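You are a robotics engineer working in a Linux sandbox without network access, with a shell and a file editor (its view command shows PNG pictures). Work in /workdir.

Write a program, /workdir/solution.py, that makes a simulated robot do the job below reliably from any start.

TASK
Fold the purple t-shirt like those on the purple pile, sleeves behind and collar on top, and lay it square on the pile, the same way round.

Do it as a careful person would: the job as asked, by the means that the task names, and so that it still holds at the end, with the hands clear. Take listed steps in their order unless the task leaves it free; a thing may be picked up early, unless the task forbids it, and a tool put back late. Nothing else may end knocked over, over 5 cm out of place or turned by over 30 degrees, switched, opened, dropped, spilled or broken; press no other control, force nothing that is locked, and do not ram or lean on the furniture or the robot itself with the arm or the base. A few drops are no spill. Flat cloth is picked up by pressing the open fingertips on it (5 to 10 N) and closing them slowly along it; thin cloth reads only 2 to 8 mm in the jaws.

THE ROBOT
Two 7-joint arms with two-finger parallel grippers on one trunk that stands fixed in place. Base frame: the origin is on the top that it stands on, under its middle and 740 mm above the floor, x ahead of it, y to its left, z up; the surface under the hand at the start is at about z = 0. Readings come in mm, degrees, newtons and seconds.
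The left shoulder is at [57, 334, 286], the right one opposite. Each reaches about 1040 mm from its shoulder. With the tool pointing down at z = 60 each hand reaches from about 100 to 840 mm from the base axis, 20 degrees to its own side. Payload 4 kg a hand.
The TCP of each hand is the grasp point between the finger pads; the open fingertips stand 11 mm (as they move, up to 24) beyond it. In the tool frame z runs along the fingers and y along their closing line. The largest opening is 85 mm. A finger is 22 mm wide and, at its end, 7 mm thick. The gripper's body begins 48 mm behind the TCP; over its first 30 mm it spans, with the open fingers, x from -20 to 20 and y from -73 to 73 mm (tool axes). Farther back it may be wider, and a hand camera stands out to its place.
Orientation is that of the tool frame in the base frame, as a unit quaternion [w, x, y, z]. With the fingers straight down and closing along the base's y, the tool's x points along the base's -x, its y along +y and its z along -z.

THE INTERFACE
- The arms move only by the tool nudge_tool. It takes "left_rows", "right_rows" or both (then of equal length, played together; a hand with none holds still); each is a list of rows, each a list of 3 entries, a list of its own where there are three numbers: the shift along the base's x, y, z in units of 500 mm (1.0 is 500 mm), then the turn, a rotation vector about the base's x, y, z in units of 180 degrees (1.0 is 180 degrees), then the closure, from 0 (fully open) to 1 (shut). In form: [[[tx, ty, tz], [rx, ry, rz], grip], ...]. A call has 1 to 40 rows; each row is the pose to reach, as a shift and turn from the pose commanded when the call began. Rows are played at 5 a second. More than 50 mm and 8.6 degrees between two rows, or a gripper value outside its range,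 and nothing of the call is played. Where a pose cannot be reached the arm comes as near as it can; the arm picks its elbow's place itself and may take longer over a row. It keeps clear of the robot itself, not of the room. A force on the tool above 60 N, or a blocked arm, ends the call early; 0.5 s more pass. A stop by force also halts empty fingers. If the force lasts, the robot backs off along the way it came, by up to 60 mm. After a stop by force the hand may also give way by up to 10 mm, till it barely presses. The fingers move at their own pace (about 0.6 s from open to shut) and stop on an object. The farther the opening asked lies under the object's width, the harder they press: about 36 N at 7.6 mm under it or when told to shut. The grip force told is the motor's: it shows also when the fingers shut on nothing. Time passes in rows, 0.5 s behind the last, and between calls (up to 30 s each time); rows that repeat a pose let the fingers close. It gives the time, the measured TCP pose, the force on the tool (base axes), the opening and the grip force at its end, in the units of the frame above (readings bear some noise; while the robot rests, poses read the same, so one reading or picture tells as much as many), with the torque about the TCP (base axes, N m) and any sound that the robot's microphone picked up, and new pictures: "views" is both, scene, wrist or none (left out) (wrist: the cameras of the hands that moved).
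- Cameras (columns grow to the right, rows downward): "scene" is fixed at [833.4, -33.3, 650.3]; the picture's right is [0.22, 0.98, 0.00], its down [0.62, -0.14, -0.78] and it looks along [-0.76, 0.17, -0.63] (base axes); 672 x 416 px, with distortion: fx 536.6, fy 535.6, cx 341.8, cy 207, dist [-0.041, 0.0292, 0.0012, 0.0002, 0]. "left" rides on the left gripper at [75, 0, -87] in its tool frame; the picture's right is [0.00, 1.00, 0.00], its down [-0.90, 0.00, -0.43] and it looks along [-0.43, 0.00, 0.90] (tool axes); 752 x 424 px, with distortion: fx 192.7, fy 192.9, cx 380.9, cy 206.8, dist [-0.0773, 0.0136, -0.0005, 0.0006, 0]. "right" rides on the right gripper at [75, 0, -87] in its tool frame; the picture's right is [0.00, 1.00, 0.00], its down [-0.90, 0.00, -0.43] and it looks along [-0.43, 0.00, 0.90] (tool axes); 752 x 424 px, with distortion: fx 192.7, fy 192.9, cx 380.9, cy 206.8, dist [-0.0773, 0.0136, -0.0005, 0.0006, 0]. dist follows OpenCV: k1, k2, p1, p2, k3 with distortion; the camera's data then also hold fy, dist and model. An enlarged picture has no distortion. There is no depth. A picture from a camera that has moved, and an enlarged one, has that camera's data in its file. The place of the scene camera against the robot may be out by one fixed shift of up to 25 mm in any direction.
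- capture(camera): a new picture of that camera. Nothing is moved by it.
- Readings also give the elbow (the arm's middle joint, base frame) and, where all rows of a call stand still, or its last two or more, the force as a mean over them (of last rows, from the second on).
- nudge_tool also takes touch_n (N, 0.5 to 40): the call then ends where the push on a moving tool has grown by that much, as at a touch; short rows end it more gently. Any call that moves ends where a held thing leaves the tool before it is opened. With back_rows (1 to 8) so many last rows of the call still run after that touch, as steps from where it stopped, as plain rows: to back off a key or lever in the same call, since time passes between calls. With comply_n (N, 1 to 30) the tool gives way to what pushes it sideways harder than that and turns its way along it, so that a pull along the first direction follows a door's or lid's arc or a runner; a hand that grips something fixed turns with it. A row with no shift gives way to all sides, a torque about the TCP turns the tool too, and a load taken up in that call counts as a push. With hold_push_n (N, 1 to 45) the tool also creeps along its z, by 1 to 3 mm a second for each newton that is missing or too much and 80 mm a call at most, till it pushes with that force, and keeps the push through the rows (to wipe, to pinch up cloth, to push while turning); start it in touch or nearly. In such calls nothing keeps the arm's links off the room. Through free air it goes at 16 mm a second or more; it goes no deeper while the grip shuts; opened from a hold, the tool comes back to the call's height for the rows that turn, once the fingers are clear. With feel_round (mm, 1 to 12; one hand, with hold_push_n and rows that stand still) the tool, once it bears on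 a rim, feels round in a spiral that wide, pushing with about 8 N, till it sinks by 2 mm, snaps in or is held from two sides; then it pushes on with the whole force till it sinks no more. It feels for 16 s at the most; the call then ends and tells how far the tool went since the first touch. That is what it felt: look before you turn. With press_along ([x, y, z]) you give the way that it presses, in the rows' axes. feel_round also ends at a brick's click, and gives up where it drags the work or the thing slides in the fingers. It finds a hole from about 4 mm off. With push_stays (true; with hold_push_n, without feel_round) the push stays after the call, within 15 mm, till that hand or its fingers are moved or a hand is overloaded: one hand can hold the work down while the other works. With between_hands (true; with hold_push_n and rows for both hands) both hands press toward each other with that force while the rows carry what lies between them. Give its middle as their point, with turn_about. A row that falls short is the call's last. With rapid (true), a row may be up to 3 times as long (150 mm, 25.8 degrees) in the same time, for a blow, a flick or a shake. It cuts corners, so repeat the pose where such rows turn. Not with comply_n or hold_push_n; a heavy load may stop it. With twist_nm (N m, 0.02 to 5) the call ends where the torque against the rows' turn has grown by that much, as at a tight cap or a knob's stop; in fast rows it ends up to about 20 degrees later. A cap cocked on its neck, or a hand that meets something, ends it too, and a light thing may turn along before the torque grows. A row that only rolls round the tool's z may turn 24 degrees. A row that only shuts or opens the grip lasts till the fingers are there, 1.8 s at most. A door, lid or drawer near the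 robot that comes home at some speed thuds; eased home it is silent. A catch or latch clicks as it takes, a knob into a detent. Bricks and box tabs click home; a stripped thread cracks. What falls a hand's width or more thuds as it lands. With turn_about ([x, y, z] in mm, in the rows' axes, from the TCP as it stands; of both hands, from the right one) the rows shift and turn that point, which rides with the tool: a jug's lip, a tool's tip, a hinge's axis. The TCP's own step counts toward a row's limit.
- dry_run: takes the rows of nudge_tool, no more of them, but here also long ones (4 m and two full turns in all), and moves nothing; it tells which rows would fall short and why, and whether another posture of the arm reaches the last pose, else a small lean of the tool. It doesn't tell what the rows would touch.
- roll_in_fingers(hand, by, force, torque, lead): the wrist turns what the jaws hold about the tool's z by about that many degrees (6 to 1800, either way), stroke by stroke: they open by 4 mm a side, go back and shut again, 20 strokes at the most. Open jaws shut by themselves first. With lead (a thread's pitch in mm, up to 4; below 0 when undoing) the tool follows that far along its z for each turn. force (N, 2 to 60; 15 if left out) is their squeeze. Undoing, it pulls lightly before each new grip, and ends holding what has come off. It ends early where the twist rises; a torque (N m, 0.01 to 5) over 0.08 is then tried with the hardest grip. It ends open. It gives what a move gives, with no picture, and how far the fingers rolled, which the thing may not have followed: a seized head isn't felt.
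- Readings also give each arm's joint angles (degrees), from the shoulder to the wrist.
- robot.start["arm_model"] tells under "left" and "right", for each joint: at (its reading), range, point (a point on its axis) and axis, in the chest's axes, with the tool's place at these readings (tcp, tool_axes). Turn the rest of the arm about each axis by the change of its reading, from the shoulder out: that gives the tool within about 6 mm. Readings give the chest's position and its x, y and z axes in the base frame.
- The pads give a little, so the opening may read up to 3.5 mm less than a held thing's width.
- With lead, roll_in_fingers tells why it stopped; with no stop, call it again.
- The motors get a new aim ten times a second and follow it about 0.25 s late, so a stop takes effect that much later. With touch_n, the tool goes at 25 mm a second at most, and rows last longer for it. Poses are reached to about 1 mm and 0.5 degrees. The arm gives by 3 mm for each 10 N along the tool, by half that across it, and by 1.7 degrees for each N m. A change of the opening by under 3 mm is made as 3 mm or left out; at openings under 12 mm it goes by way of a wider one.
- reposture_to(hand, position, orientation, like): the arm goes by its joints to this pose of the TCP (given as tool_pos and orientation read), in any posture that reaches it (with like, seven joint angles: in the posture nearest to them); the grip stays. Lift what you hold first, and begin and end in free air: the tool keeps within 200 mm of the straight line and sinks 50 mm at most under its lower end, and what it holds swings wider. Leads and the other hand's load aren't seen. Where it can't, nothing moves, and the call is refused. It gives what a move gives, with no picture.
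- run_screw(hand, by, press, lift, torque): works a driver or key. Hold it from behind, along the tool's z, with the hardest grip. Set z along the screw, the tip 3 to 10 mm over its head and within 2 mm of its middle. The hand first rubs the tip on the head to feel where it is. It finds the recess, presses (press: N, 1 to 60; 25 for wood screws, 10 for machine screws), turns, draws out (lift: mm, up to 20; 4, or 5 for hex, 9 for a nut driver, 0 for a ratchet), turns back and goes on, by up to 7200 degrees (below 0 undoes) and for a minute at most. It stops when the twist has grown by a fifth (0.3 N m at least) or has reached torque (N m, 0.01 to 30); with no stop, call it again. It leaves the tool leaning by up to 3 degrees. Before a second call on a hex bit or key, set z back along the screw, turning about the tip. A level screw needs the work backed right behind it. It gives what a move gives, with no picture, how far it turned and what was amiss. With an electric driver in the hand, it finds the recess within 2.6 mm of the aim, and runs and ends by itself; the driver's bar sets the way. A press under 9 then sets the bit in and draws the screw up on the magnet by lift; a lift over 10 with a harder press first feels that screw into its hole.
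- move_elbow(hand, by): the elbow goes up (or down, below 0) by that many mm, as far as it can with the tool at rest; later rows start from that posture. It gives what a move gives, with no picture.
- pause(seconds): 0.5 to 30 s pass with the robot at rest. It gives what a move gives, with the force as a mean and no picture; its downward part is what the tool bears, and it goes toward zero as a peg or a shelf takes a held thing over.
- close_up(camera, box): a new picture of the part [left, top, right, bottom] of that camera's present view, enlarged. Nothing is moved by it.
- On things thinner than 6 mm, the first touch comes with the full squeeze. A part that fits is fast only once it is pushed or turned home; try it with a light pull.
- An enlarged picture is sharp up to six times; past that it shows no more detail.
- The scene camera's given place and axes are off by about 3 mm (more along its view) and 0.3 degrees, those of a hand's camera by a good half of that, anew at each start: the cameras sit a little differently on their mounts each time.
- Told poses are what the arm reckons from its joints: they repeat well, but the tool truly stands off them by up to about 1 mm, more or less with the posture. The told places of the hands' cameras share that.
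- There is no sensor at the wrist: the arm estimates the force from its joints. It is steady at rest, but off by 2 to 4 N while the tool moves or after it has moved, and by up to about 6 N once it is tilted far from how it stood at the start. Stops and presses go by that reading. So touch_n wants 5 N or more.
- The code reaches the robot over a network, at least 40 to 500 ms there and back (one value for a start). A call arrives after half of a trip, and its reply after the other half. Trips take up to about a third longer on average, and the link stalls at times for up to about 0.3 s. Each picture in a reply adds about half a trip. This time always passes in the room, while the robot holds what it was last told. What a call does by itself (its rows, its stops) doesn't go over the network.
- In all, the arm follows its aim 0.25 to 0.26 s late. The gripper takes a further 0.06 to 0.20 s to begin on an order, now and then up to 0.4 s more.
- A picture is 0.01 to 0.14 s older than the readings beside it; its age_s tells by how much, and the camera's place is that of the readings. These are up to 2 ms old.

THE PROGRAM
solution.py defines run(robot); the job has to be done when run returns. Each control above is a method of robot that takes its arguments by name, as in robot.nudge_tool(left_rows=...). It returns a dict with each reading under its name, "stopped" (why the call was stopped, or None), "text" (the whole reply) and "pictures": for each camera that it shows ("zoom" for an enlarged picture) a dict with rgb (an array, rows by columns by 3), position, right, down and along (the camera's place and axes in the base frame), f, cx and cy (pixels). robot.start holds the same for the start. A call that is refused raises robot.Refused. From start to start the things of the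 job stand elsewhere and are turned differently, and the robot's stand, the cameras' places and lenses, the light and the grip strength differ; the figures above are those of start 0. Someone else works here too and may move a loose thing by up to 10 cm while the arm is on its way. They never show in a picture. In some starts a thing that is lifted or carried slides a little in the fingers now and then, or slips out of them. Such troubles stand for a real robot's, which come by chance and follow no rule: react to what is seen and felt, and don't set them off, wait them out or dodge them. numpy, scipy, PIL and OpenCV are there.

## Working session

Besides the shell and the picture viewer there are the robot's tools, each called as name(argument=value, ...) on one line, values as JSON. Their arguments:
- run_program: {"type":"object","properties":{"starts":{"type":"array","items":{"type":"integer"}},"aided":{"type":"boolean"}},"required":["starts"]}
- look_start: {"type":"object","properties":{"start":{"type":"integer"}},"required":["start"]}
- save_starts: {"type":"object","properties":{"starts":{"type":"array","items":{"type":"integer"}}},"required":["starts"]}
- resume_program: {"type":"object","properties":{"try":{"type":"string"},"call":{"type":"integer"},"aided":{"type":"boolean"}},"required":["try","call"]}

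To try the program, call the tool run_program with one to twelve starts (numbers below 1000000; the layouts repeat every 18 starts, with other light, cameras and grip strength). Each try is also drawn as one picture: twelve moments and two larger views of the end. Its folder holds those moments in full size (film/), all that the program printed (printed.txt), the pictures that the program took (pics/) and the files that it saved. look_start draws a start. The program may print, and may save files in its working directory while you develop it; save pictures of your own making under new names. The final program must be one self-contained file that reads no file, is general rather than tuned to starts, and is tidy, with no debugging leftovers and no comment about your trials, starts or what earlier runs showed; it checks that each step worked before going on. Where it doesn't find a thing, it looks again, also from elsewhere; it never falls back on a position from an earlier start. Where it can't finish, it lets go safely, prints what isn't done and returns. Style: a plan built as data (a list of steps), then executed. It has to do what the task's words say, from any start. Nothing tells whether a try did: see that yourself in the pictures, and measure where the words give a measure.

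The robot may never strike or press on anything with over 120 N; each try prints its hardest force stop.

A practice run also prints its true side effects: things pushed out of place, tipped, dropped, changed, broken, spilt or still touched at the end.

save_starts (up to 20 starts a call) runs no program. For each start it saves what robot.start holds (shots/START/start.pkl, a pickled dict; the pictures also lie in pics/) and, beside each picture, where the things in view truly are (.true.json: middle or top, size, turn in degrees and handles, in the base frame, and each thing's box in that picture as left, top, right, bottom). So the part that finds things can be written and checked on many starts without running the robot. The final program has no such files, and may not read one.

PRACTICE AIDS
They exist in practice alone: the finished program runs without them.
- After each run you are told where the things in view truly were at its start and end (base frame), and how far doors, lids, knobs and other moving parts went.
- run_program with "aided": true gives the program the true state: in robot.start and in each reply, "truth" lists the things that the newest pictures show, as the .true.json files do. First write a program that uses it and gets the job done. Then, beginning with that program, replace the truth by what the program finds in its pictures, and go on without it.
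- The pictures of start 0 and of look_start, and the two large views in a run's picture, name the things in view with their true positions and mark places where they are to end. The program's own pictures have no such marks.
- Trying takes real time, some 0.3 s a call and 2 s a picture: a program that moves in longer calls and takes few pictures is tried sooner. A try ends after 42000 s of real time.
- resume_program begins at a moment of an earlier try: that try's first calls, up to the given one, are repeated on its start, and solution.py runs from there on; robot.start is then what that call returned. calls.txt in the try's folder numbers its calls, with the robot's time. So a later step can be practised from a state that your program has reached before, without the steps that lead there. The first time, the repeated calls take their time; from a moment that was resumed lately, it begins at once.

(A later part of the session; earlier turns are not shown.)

View /workdir/runs/005_start12/film.png

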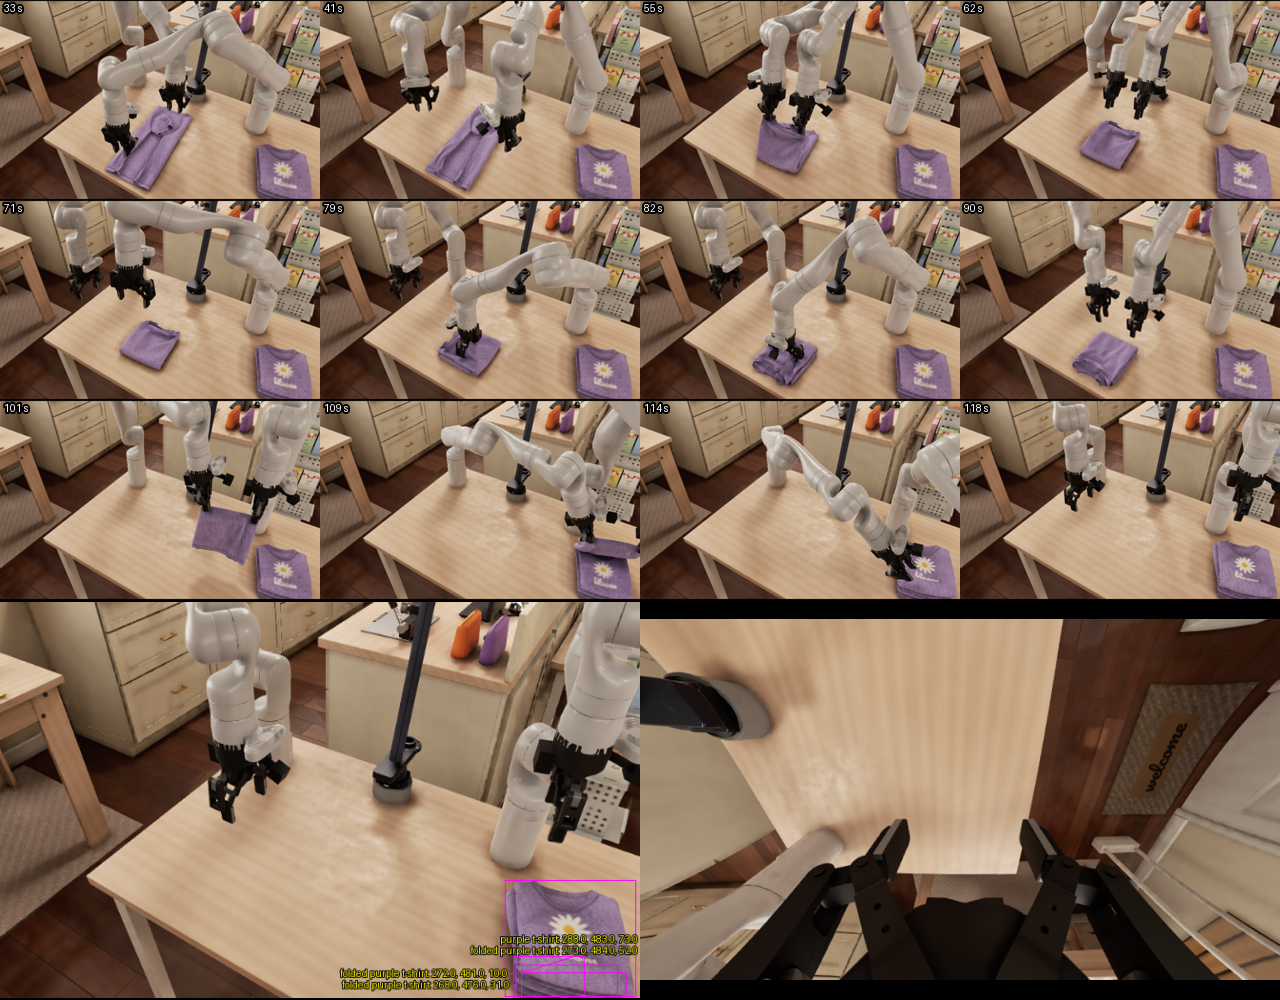

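```bash
cd /workdir; cat exp/lib.py; echo ------; cat exp/e2.py; echo -----; cat exp/e4.py
```

```text
import numpy as np, cv2, time, pickle
from scipy.spatial.transform import Rotation as Rot, Slerp
HANDS=('left','right')
def quat2rot(q): return Rot.from_quat([q[1],q[2],q[3],q[0]])
def rot2quat(R):
    q=R.as_quat(); return [float(q[3]),float(q[0]),float(q[1]),float(q[2])]
DOWN=Rot.from_euler('y',180,degrees=True)
def rz(a): return Rot.from_euler('z',a,degrees=True)
def rv(axis,a):
    axis=np.asarray(axis,float); return Rot.from_rotvec(axis/np.linalg.norm(axis)*np.radians(a))
def ori(yaw=0,lean_dir=0,lean=0):
    "lean: fingers point toward azimuth lean_dir by lean degrees"
    ax=[np.sin(np.radians(lean_dir)),-np.cos(np.radians(lean_dir)),0]
    return rv(ax,lean)*rz(yaw)*DOWN
def V(*a): return np.array(a,float)
class Rig:
    def __init__(s,robot):
        s.t0=time.time(); s.r=robot; s.last=robot.start; s.cmd={}; s.grip={}
        for h in HANDS:
            s.sync(h); s.grip[h]=float(np.clip(1-s.last[h+'_opening']/85,0,1))
            if s.last[h+'_grasp_force']>5: s.grip[h]=1.0
    def sync(s,h): s.cmd[h]=s.pose(h)
    def pose(s,h): return np.array(s.last[h+'_tool_pos'],float),quat2rot(s.last[h+'_orientation'])
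    def show(s,tag,hands=HANDS):
        r=s.last
        print(f"[{r['clock']:.1f} / {time.time()-s.t0:.0f}] {tag} stop={r['stopped']}")
        for h in hands: print(f"     {h} p={r[h+'_tool_pos']} cmd={np.round(s.cmd[h][0],1)} F={r[h+'_wrist_force']} open={r[h+'_opening']} gf={r[h+'_grasp_force']} q={r[h+'_joint angles']}")
    def play(s,paths,tag='',views='none',**kw):
        "paths: hand -> list of (p,R,grip), one for each row"
        n=len(next(iter(paths.values())))
        for a in range(0,n,40):
            args={}
            for h,pa in paths.items():
                p0,R0=s.cmd[h]
                args[h+'_rows']=[[list(map(float,(p-p0)/500)),list(map(float,(R*R0.inv()).as_rotvec()/np.pi)),float(g)] for p,R,g in pa[a:a+40]]
            if a+40>=n and views!='none': args['views']=views
            s.last=s.r.nudge_tool(**args,**kw)
            for h,pa in paths.items():
                p,R,g=pa[a:a+40][-1]; s.cmd[h]=(p,R); s.grip[h]=g
                if s.last['stopped'] or 'hold_push_n' in kw: s.sync(h)
            if s.last['stopped']: break
            for h in paths:
                if 'hold_push_n' not in kw and np.linalg.norm(s.last[h+'_wrist_force'])<4.5 and np.linalg.norm(s.pose(h)[0]-s.cmd[h][0])>1.5:
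                    print('      drift',h,(s.pose(h)[0]-s.cmd[h][0]).round(1)); s.sync(h)
        s.show(tag,list(paths))
        return s.last
    def go(s,tag='',step=40,astep=8,gstep=1.0,hold=0,views='none',opts={},**way):
        "way: hand -> list of waypoints (p,R,grip) (None keeps)"
        way={h:(w if isinstance(w,list) else [w]) for h,w in way.items()}
        cur={h:(*s.cmd[h],s.grip[h]) for h in way}; paths={h:[] for h in way}
        for k in range(len(next(iter(way.values())))):
            nx={h:tuple(c if w is None else w for c,w in zip(cur[h],way[h][k])) for h in way}
            n=max(int(np.ceil(max(np.linalg.norm(nx[h][0]-cur[h][0])/step,np.degrees((nx[h][1]*cur[h][1].inv()).magnitude())/astep,abs(nx[h][2]-cur[h][2])/gstep,1e-6))) for h in way)
            for h in way:
                rvv=(nx[h][1]*cur[h][1].inv()).as_rotvec()
                for i in range(1,n+1):
                    t=i/n; paths[h].append((cur[h][0]+t*(np.asarray(nx[h][0])-cur[h][0]),Rot.from_rotvec(rvv*t)*cur[h][1],cur[h][2]+t*(nx[h][2]-cur[h][2])))
            cur=nx
        for h in way: paths[h]+= [paths[h][-1]]*hold
        return s.play(paths,tag,views,**opts)
    def cap(s,cam): return s.r.capture(camera=cam)['pictures'][cam]
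    def zoom(s,cam,box): return s.r.close_up(camera=cam,box=[int(b) for b in box])['pictures']['zoom']
    def zoom_at(s,cam,P,half):
        pic=s.r.start['pictures'][cam] if cam=='scene' and 'scene' in s.r.start.get('pictures',{}) else s.cap(cam)
        u,v=project(pic,P); H,W=pic['rgb'].shape[:2]
        hw=half*W/H
        u=np.clip(u,hw,W-hw); v=np.clip(v,half,H-half)
        return s.zoom(cam,[u-hw,v-half,u+hw,v+half])
def project(p,P):
    P=np.asarray(P,float); d=P-np.asarray(p['position'])
    z=d@np.asarray(p['along']); zz=np.maximum(z,1e-3)
    x=d@np.asarray(p['right'])/zz; y=d@np.asarray(p['down'])/zz
    k=p.get('dist'); r2=x*x+y*y
    if k is not None:
        k1,k2,p1,p2,k3=k
        g=1+k1*r2+k2*r2**2+k3*r2**3
        x,y=x*g+2*p1*x*y+p2*(r2+2*x*x), y*g+p1*(r2+2*y*y)+2*p2*x*y
    return p['f']*x+p['cx'], p.get('fy',p['f'])*y+p['cy']
def shirt_frame(truth):
    t=[x for x in truth if x['name']=='purple t-shirt'][0]
    c=np.array(t['own_corners'])[:,:2]; hem=(c[0]+c[1])/2; v=(c[0]-c[1]); v/=np.linalg.norm(v); u=np.array([v[1],-v[0]])
    yaw=np.degrees(np.arctan2(u[1],u[0]))
    def S(a,b,z=0):
        "a: from the hem toward the collar, b: to the left"
        return np.array([*(hem-a*u+b*v),z])
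    return S,yaw

def grip_of(w): return 1-w/85
def tcp_of(tip,R): return np.asarray(tip,float)-R.apply([0,0,24.0])
def truth_of(r):
    t=r['truth']; return t['things'] if isinstance(t,dict) else t
def pinch(g,spots,W=32,push=8,views='none',via=True):
    "spots: hand -> (point of the inner finger's face, outward unit vector, R, cloth height)"
    way={}
    for h,(P,out,R,zc) in spots.items():
        lean=np.arccos(min(1,-R.apply([0,0,1])[2])); c=P+out*W/2; c[2]=0
        way[h]=[(tcp_of(c+V(0,0,60),R),R,grip_of(W)),(tcp_of(c+V(0,0,zc+1+11*np.sin(lean)),R),R,grip_of(W))]
    g.go('approach',step=45,views=views,**way)
    paths={}
    for h,(P,out,R,zc) in spots.items():
        p=g.cmd[h][0]
        paths[h]=[(p,R,grip_of(W))]*3+[(p-out*(W/2-2)*t,R,grip_of(W*(1-t))) for t in (0.25,0.5,0.75,1,1)]
    g.play(paths,'pinch',views,hold_push_n=push)

def frame(origin,yaw):
    u=V(np.cos(np.radians(yaw)),np.sin(np.radians(yaw)),0); v=V(-u[1],u[0],0); o=V(origin[0],origin[1],0)
    return lambda a,b=0,z=0: o+a*u+b*v+V(0,0,z)
def ortho_in(pic,F,z,a0,a1,b0,b1,s=1.0):
    A,B=np.meshgrid(np.arange(a0,a1,s),np.arange(b0,b1,s),indexing='ij')
    o=F(0,0,z); u=F(1,0,z)-o; v=F(0,1,z)-o
    U,W=project(pic,o+A[...,None]*u+B[...,None]*v)
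    return cv2.remap(pic['rgb'],U.astype('f4'),W.astype('f4'),cv2.INTER_LINEAR)
def purple(im):
    f=cv2.GaussianBlur(im.astype('f4'),(0,0),1.2)
    return ((f[...,2]-f[...,1])/(f.sum(-1)+30)>0.0)&(f.sum(-1)>110)
def measure(pic,F,z,half=200):
    "outline of the purple blob at F's origin: centre, yaw offset, extents"
    m=purple(ortho_in(pic,F,z,-half,half,-half,half)).astype('u1')
    m=cv2.morphologyEx(m,cv2.MORPH_OPEN,np.ones((5,5),'u1'))
    cs,_=cv2.findContours(m,cv2.RETR_EXTERNAL,cv2.CHAIN_APPROX_NONE)
    c=max(cs,key=lambda c:cv2.pointPolygonTest(c,(half,half),True))
    P=c[:,0,::-1]-half+0.0
    best=min(np.arange(-40,40,0.5),key=lambda d:np.ptp(P@V(-np.sin(np.radians(d)),np.cos(np.radians(d))))*np.ptp(P@V(np.cos(np.radians(d)),np.sin(np.radians(d)))))
    u=V(np.cos(np.radians(best)),np.sin(np.radians(best))); v=V(-u[1],u[0]); a=P@u; b=P@v
    c=u*(a.min()+a.max())/2+v*(b.min()+b.max())/2
    print('   measured centre',F(*c).round(1),'dyaw',best,'size',np.ptp(a).round(1),np.ptp(b).round(1))
    return F(*c),best,np.ptp(a),np.ptp(b)
def spin(g,tag,**turn):
    n=int(np.ceil(max(abs(a) for a in turn.values())/22))
    for a in range(0,n,7):
        m=min(7,n-a)
        g.play({h:[(g.cmd[h][0],rz(t*(i+1)/n)*g.cmd[h][1],g.grip[h]) for i in range(m)] for h,t in turn.items()},tag)
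def within_reach(h,tip,R,far=715,near=256):
    S=V(60,330 if h=='left' else -330,286)
    for _ in range(90):
        z=R.apply([0,0,1]); d=tip-333.5*z-S; D=np.linalg.norm(d)
        if near<=D<=far: break
        ax=np.cross(z,d)*(1 if D>far else -1)
        R=rv(ax,1)*R
    return R
def tilted(yaw,F,fwd,left):
    "tool yawed, then leaning with the fingers toward +b by left and toward +a by fwd degrees"
    u=F(1)-F(0); v=F(0,1)-F(0)
    return rv(v,-fwd)*rv(u,left)*rz(yaw)*DOWN
def dense(g,way,step=40,astep=8):
    "hand -> list of (tip,R,grip) to rows"
    cur={h:(*g.cmd[h],g.grip[h]) for h in way}; paths={h:[] for h in way}
    for k in range(len(next(iter(way.values())))):
        nx={h:(tcp_of(way[h][k][0],way[h][k][1]),)+tuple(way[h][k][1:]) for h in way}
        n=max(int(np.ceil(max(np.linalg.norm(nx[h][0]-cur[h][0])/step,np.degrees((nx[h][1]*cur[h][1].inv()).magnitude())/astep,1e-6))) for h in way)
        for h in way:
            rvv=(nx[h][1]*cur[h][1].inv()).as_rotvec()
            for i in range(1,n+1):
                t=i/n; paths[h].append((cur[h][0]+t*(nx[h][0]-cur[h][0]),Rot.from_rotvec(rvv*t)*cur[h][1],nx[h][2]))
        cur=nx
    return paths
def pinch2(g,spots,W=32,push=8,views='none'):
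    way={}
    for h,(P,out,R,zc) in spots.items():
        c=P+out*W/2; c[2]=0
        low=11*abs(R.apply([1,0,0])[2])
        way[h]=[(tcp_of(c+V(0,0,50),R),R,grip_of(W)),(tcp_of(c+V(0,0,zc+low),R),R,grip_of(W))]
    g.go('approach',step=45,views=views,**way)
    paths={}
    for h,(P,out,R,zc) in spots.items():
        p=g.cmd[h][0]
        paths[h]=[(p,R,grip_of(W))]*3+[(p-out*(W/2-2)*t,R,grip_of(W*(1-t))) for t in (0.25,0.5,0.75,1,1)]
    g.play(paths,'pinch',views,hold_push_n=push)
------
def side(g,S,yaw,sg,mode):
    own,opp=HANDS[::sg]; b0=98; W=32
    out=(S(0,1)-S(0,0))*sg
    if mode==3:
        d=np.linalg.norm((S(300,215*sg)-V(60,330*sg,0))[:2]); lean=np.clip(np.degrees(np.arcsin(max(265-d,0)/310))*1.15,0,25)
        d=np.linalg.norm((S(22,155*sg)-V(60,-330*sg,0))[:2]); l2=np.clip(np.degrees(np.arcsin(max(d-700,0)/310))*1.4,0,25)
        hs={opp:(22,167+4-W,ori(yaw,yaw,l2)),own:(300,246-W,ori(yaw,yaw+180,lean))}
    else:
        hs={own:(22,167+4-W,ori(yaw)),opp:(300,246-W,ori(yaw,yaw+180,15))}
    g.go('over',step=48,**{h:(tcp_of(S(a,(b+W/2)*sg,120),R),R,grip_of(W)) for h,(a,b,R) in hs.items()})
    pinch(g,{h:(S(a,b*sg),out,R,3) for h,(a,b,R) in hs.items()},W)
    g.zoom(opp,[280,170,480,290]); g.zoom(own,[280,170,480,290])
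    def arc(ts):
        return {h:[(tcp_of(S(a,sg*(b0+(b-b0)*np.cos(t)),4+0.75*(b-b0)*np.sin(t)+12*t/np.pi),R),R,1.0) for t in ts] for h,(a,b,R) in hs.items()}
    ts=np.linspace(0,np.pi,15)[1:]
    g.play(arc(ts[:8]),'arc1','scene')
    g.play(arc(ts[8:]),'arc2','both')
    paths={}
    for h in hs:
        p,R=g.cmd[h]
        paths[h]=[(p-out*8,R,grip_of(20)),(p-out*16,R,grip_of(36)),(p-out*22+V(0,0,8),R,grip_of(36)),(p-out*28+V(0,0,30),R,grip_of(36)),(p-out*28+V(0,0,70),R,grip_of(36)),(p-out*28+V(0,0,115),R,grip_of(36))]
    g.play(paths,'release','both')
def run(robot):
    g=Rig(robot)
    S,yaw=shirt_frame(truth_of(robot.start))
    mode=2 if yaw>10 else 3
    side(g,S,yaw,1,mode)
    g.go('swap',step=48,left=(V(380,200,200),ori(yaw),None),right=(V(380,-200,200),ori(yaw),None),views='both')
    if mode==3:
        side(g,S,yaw,-1,mode)
        g.go('look',step=48,left=(V(330,150,300),ori(0,180,15),0),right=(V(330,-150,300),ori(0,180,15),0),views='both')
-----
def half(g,F,yaw):
    W=34; u=F(1)-F(0); drag=125; Lh=430
    hs={'left':(70,yaw+270),'right':(-70,yaw-270)}
    g.go('apart',step=48,left=(V(480,170,220),ori(yaw),grip_of(W)),right=(V(480,-170,220),ori(yaw),grip_of(W)))
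    spin(g,'spin',left=270,right=-270)
    Rs={h:tilted(y,F,-6,0) for h,(b,y) in hs.items()}
    g.go('over',step=48,**{h:(tcp_of(F(-12,b,100),Rs[h]),Rs[h],grip_of(W)) for h,(b,y) in hs.items()})
    pinch2(g,{h:(F(6-W,b),u,Rs[h],4) for h,(b,y) in hs.items()},W)
    g.zoom('left',[280,170,480,290]); g.zoom('right',[280,170,480,290])
    a0=6-W
    def rows(pts,gr=1.0): return dense(g,{h:[(F(a,b,z),tilted(y,F,l,0),gr) for a,z,l in pts] for h,(b,y) in hs.items()},48)
    g.play(rows([(a0+4,15,-6),(a0+15,26,-6),(a0+50,30,-4),(a0+88,30,-2),(a0+drag-6,30,0),(a0+drag,30,0)]),'drag')
    c=drag+8-Lh/2; r=Lh/2+a0
    ts=np.linspace(0.3,np.pi,17)
    pts=[(c+r*np.cos(t),12+0.8*r*np.sin(t)+12*t/np.pi,-4+30*t/np.pi) for t in ts]
    g.play(rows(pts[:10]),'arc1','both')
    g.play(rows(pts[10:]),'arc2','both')
    paths={}
    for h in hs:
        p,R=g.cmd[h]
        paths[h]=[(p+V(0,0,3),R,grip_of(16)),(p-u*4+V(0,0,5),R,grip_of(28)),(p-u*20+V(0,0,5),R,grip_of(28)),(p-u*36+V(0,0,8),R,grip_of(28)),(p-u*36+V(0,0,45),R,grip_of(28)),(p-u*20+V(0,0,85),R,grip_of(28))]
    g.play(paths,'release','scene')
    return F(c-112)
def look(g,c,yaw,y):
    P=frame(c,yaw); R=ori(y)
    g.go('look',step=48,left=(P(0,0,330)-R.apply([75,0,0])*1.4,R,0),views='both')
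    g.zoom('left',[260,70,500,230])
    g.zoom('scene',[220,240,420,370])
    c,dy,L,Wd=measure(g.last['pictures']['left'],P,10)
    return c,yaw+dy,L,Wd
def turn(g,c,yaw,y):
    R=ori(y)
    g.go('down',step=45,left=[(V(c[0],c[1],90),R,0),(V(c[0],c[1],30),R,0)])
    p=g.cmd['left'][0]
    g.play({'left':[(p,R,0)]*5},'press','scene',hold_push_n=8)
    p,R=g.cmd['left']
    g.play({'left':[(p+V(0.4*a,0.15*a,0),rz(a)*R,0) for a in np.linspace(0,90,12)[1:]]},'turn1','scene',hold_push_n=8)
    p,R=g.cmd['left']
    g.play({'left':[(p+V(0.4*a,0.15*a,0),rz(a)*R,0) for a in np.linspace(0,90,12)[1:]]},'turn2','scene',hold_push_n=8)
    g.go('up',left=(g.cmd['left'][0]+V(0,0,80),None,None))
def carry(g,c,yaw,L,pile,pyaw,top):
    # the fold lies toward the robot
    F=frame(c,yaw); u=F(1)-F(0); W=42
    hs={'left':(76,270,0),'right':(-76,-90,14)}
    Rs={h:tilted(yaw+y,F,10,l) for h,(b,y,l) in hs.items()}
    g.go('over',step=48,**{h:(tcp_of(F(-L/2+17,b,110),Rs[h]),Rs[h],grip_of(W)) for h,(b,y,l) in hs.items()})
    a0=-L/2-5+W; Lf=L-W+10
    pinch2(g,{h:(F(a0,b),-u,Rs[h],8) for h,(b,y,l) in hs.items()},W,push=9)
    g.zoom('left',[280,170,480,290]); g.zoom('right',[280,170,480,290])
    def rows(pts):
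        way={h:[] for h in hs}
        for G,gy,a,z,fw in pts:
            for h,(b,y,l) in hs.items():
                way[h].append((G(a,b,z),within_reach(h,G(a,b,z),tilted(gy+y,G,fw,l)),1.0))
        return dense(g,way,45)
    g.play(rows([(F,yaw,a0+0.5*Lf*(1-np.cos(t)),10+(Lf+60)*np.sin(t),10*np.cos(t)) for t in np.linspace(0,np.pi/2,12)[1:]]),'lift','both')
    g.zoom('scene',[160,130,480,330])
    P=frame(pile,pyaw); pu=P(1)-P(0); a1=-115
    p0=F(a0+0.5*Lf,0,Lf+70); p1=P(a1-20,0,top+Lf+25); pts=[]
    for t in np.linspace(0,1,19)[1:]:
        s=t*t*(3-2*t); y=yaw+(pyaw-yaw)*s; q=p0+(p1-p0)*s+V(60*np.sin(np.pi*s),0,0)
        pts.append((frame(q,y),y,0,p0[2]+(p1[2]-p0[2])*min(1,3*t),0))
    g.play(rows(pts[:10]),'swing1','scene')
    g.play(rows(pts[10:]),'swing2','both')
    aE=115-(L-Lf)+4
    pts=[(a1-20,top+Lf+5,0),(a1-20,top+Lf-15,0),(a1+5,top+Lf-18,4),(a1+30,top+Lf-22,9),(a1+58,top+Lf-34,14)]
    for t in np.linspace(0,1,9)[1:]:
        pts.append((a1+58+(aE-a1-58)*(t+0.15*np.sin(np.pi*t)),top+16+(Lf-50)*(1-t),14+21*t))
    pts=[(P,pyaw,a,z,-l) for a,z,l in pts]
    g.play(rows(pts[:7]),'lay1','scene')
    g.play(rows(pts[7:]),'lay2','both')
    way={}
    for h,(b,y,l) in hs.items():
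        R=g.cmd[h][1]
        way[h]=[(P(aE+da,b,top+16+dz),within_reach(h,P(aE+da,b,top+16+dz),R),grip_of(w)) for da,dz,w in ((0,2,20),(4,4,36),(20,6,36),(40,14,36),(45,55,36),(40,95,36))]
    g.play(dense(g,way,48),'release','scene')
    R2=ori(pyaw+270)
    g.go('look',step=48,left=(P(0,-100,330),R2,0),right=(V(450,-100,250),ori(-90),0),views='both')
    g.zoom('left',[260,60,500,230])
    g.zoom('scene',[470,270,672,416])
def run(robot):
    g=Rig(robot)
    yaw=3.4; F=frame((586,-3),yaw)
    c=half(g,F,yaw)
    g.go('apart',step=48,left=(V(400,130,240),ori(yaw+270),0),right=(V(430,-300,200),ori(-270),0))
    spin(g,'spin',left=-270,right=180)
    c,yaw,L,Wd=look(g,c,yaw,yaw)
    turn(g,c,yaw,yaw)
    c,yaw2,L2,Wd2=look(g,c+V(72,27,0),yaw,yaw+180)
    if abs(L2-L)>20 or abs(Wd2-Wd)>20: return
    spin(g,'spin',left=90)
    carry(g,c,yaw2,L2,(273,484),15,62)
```

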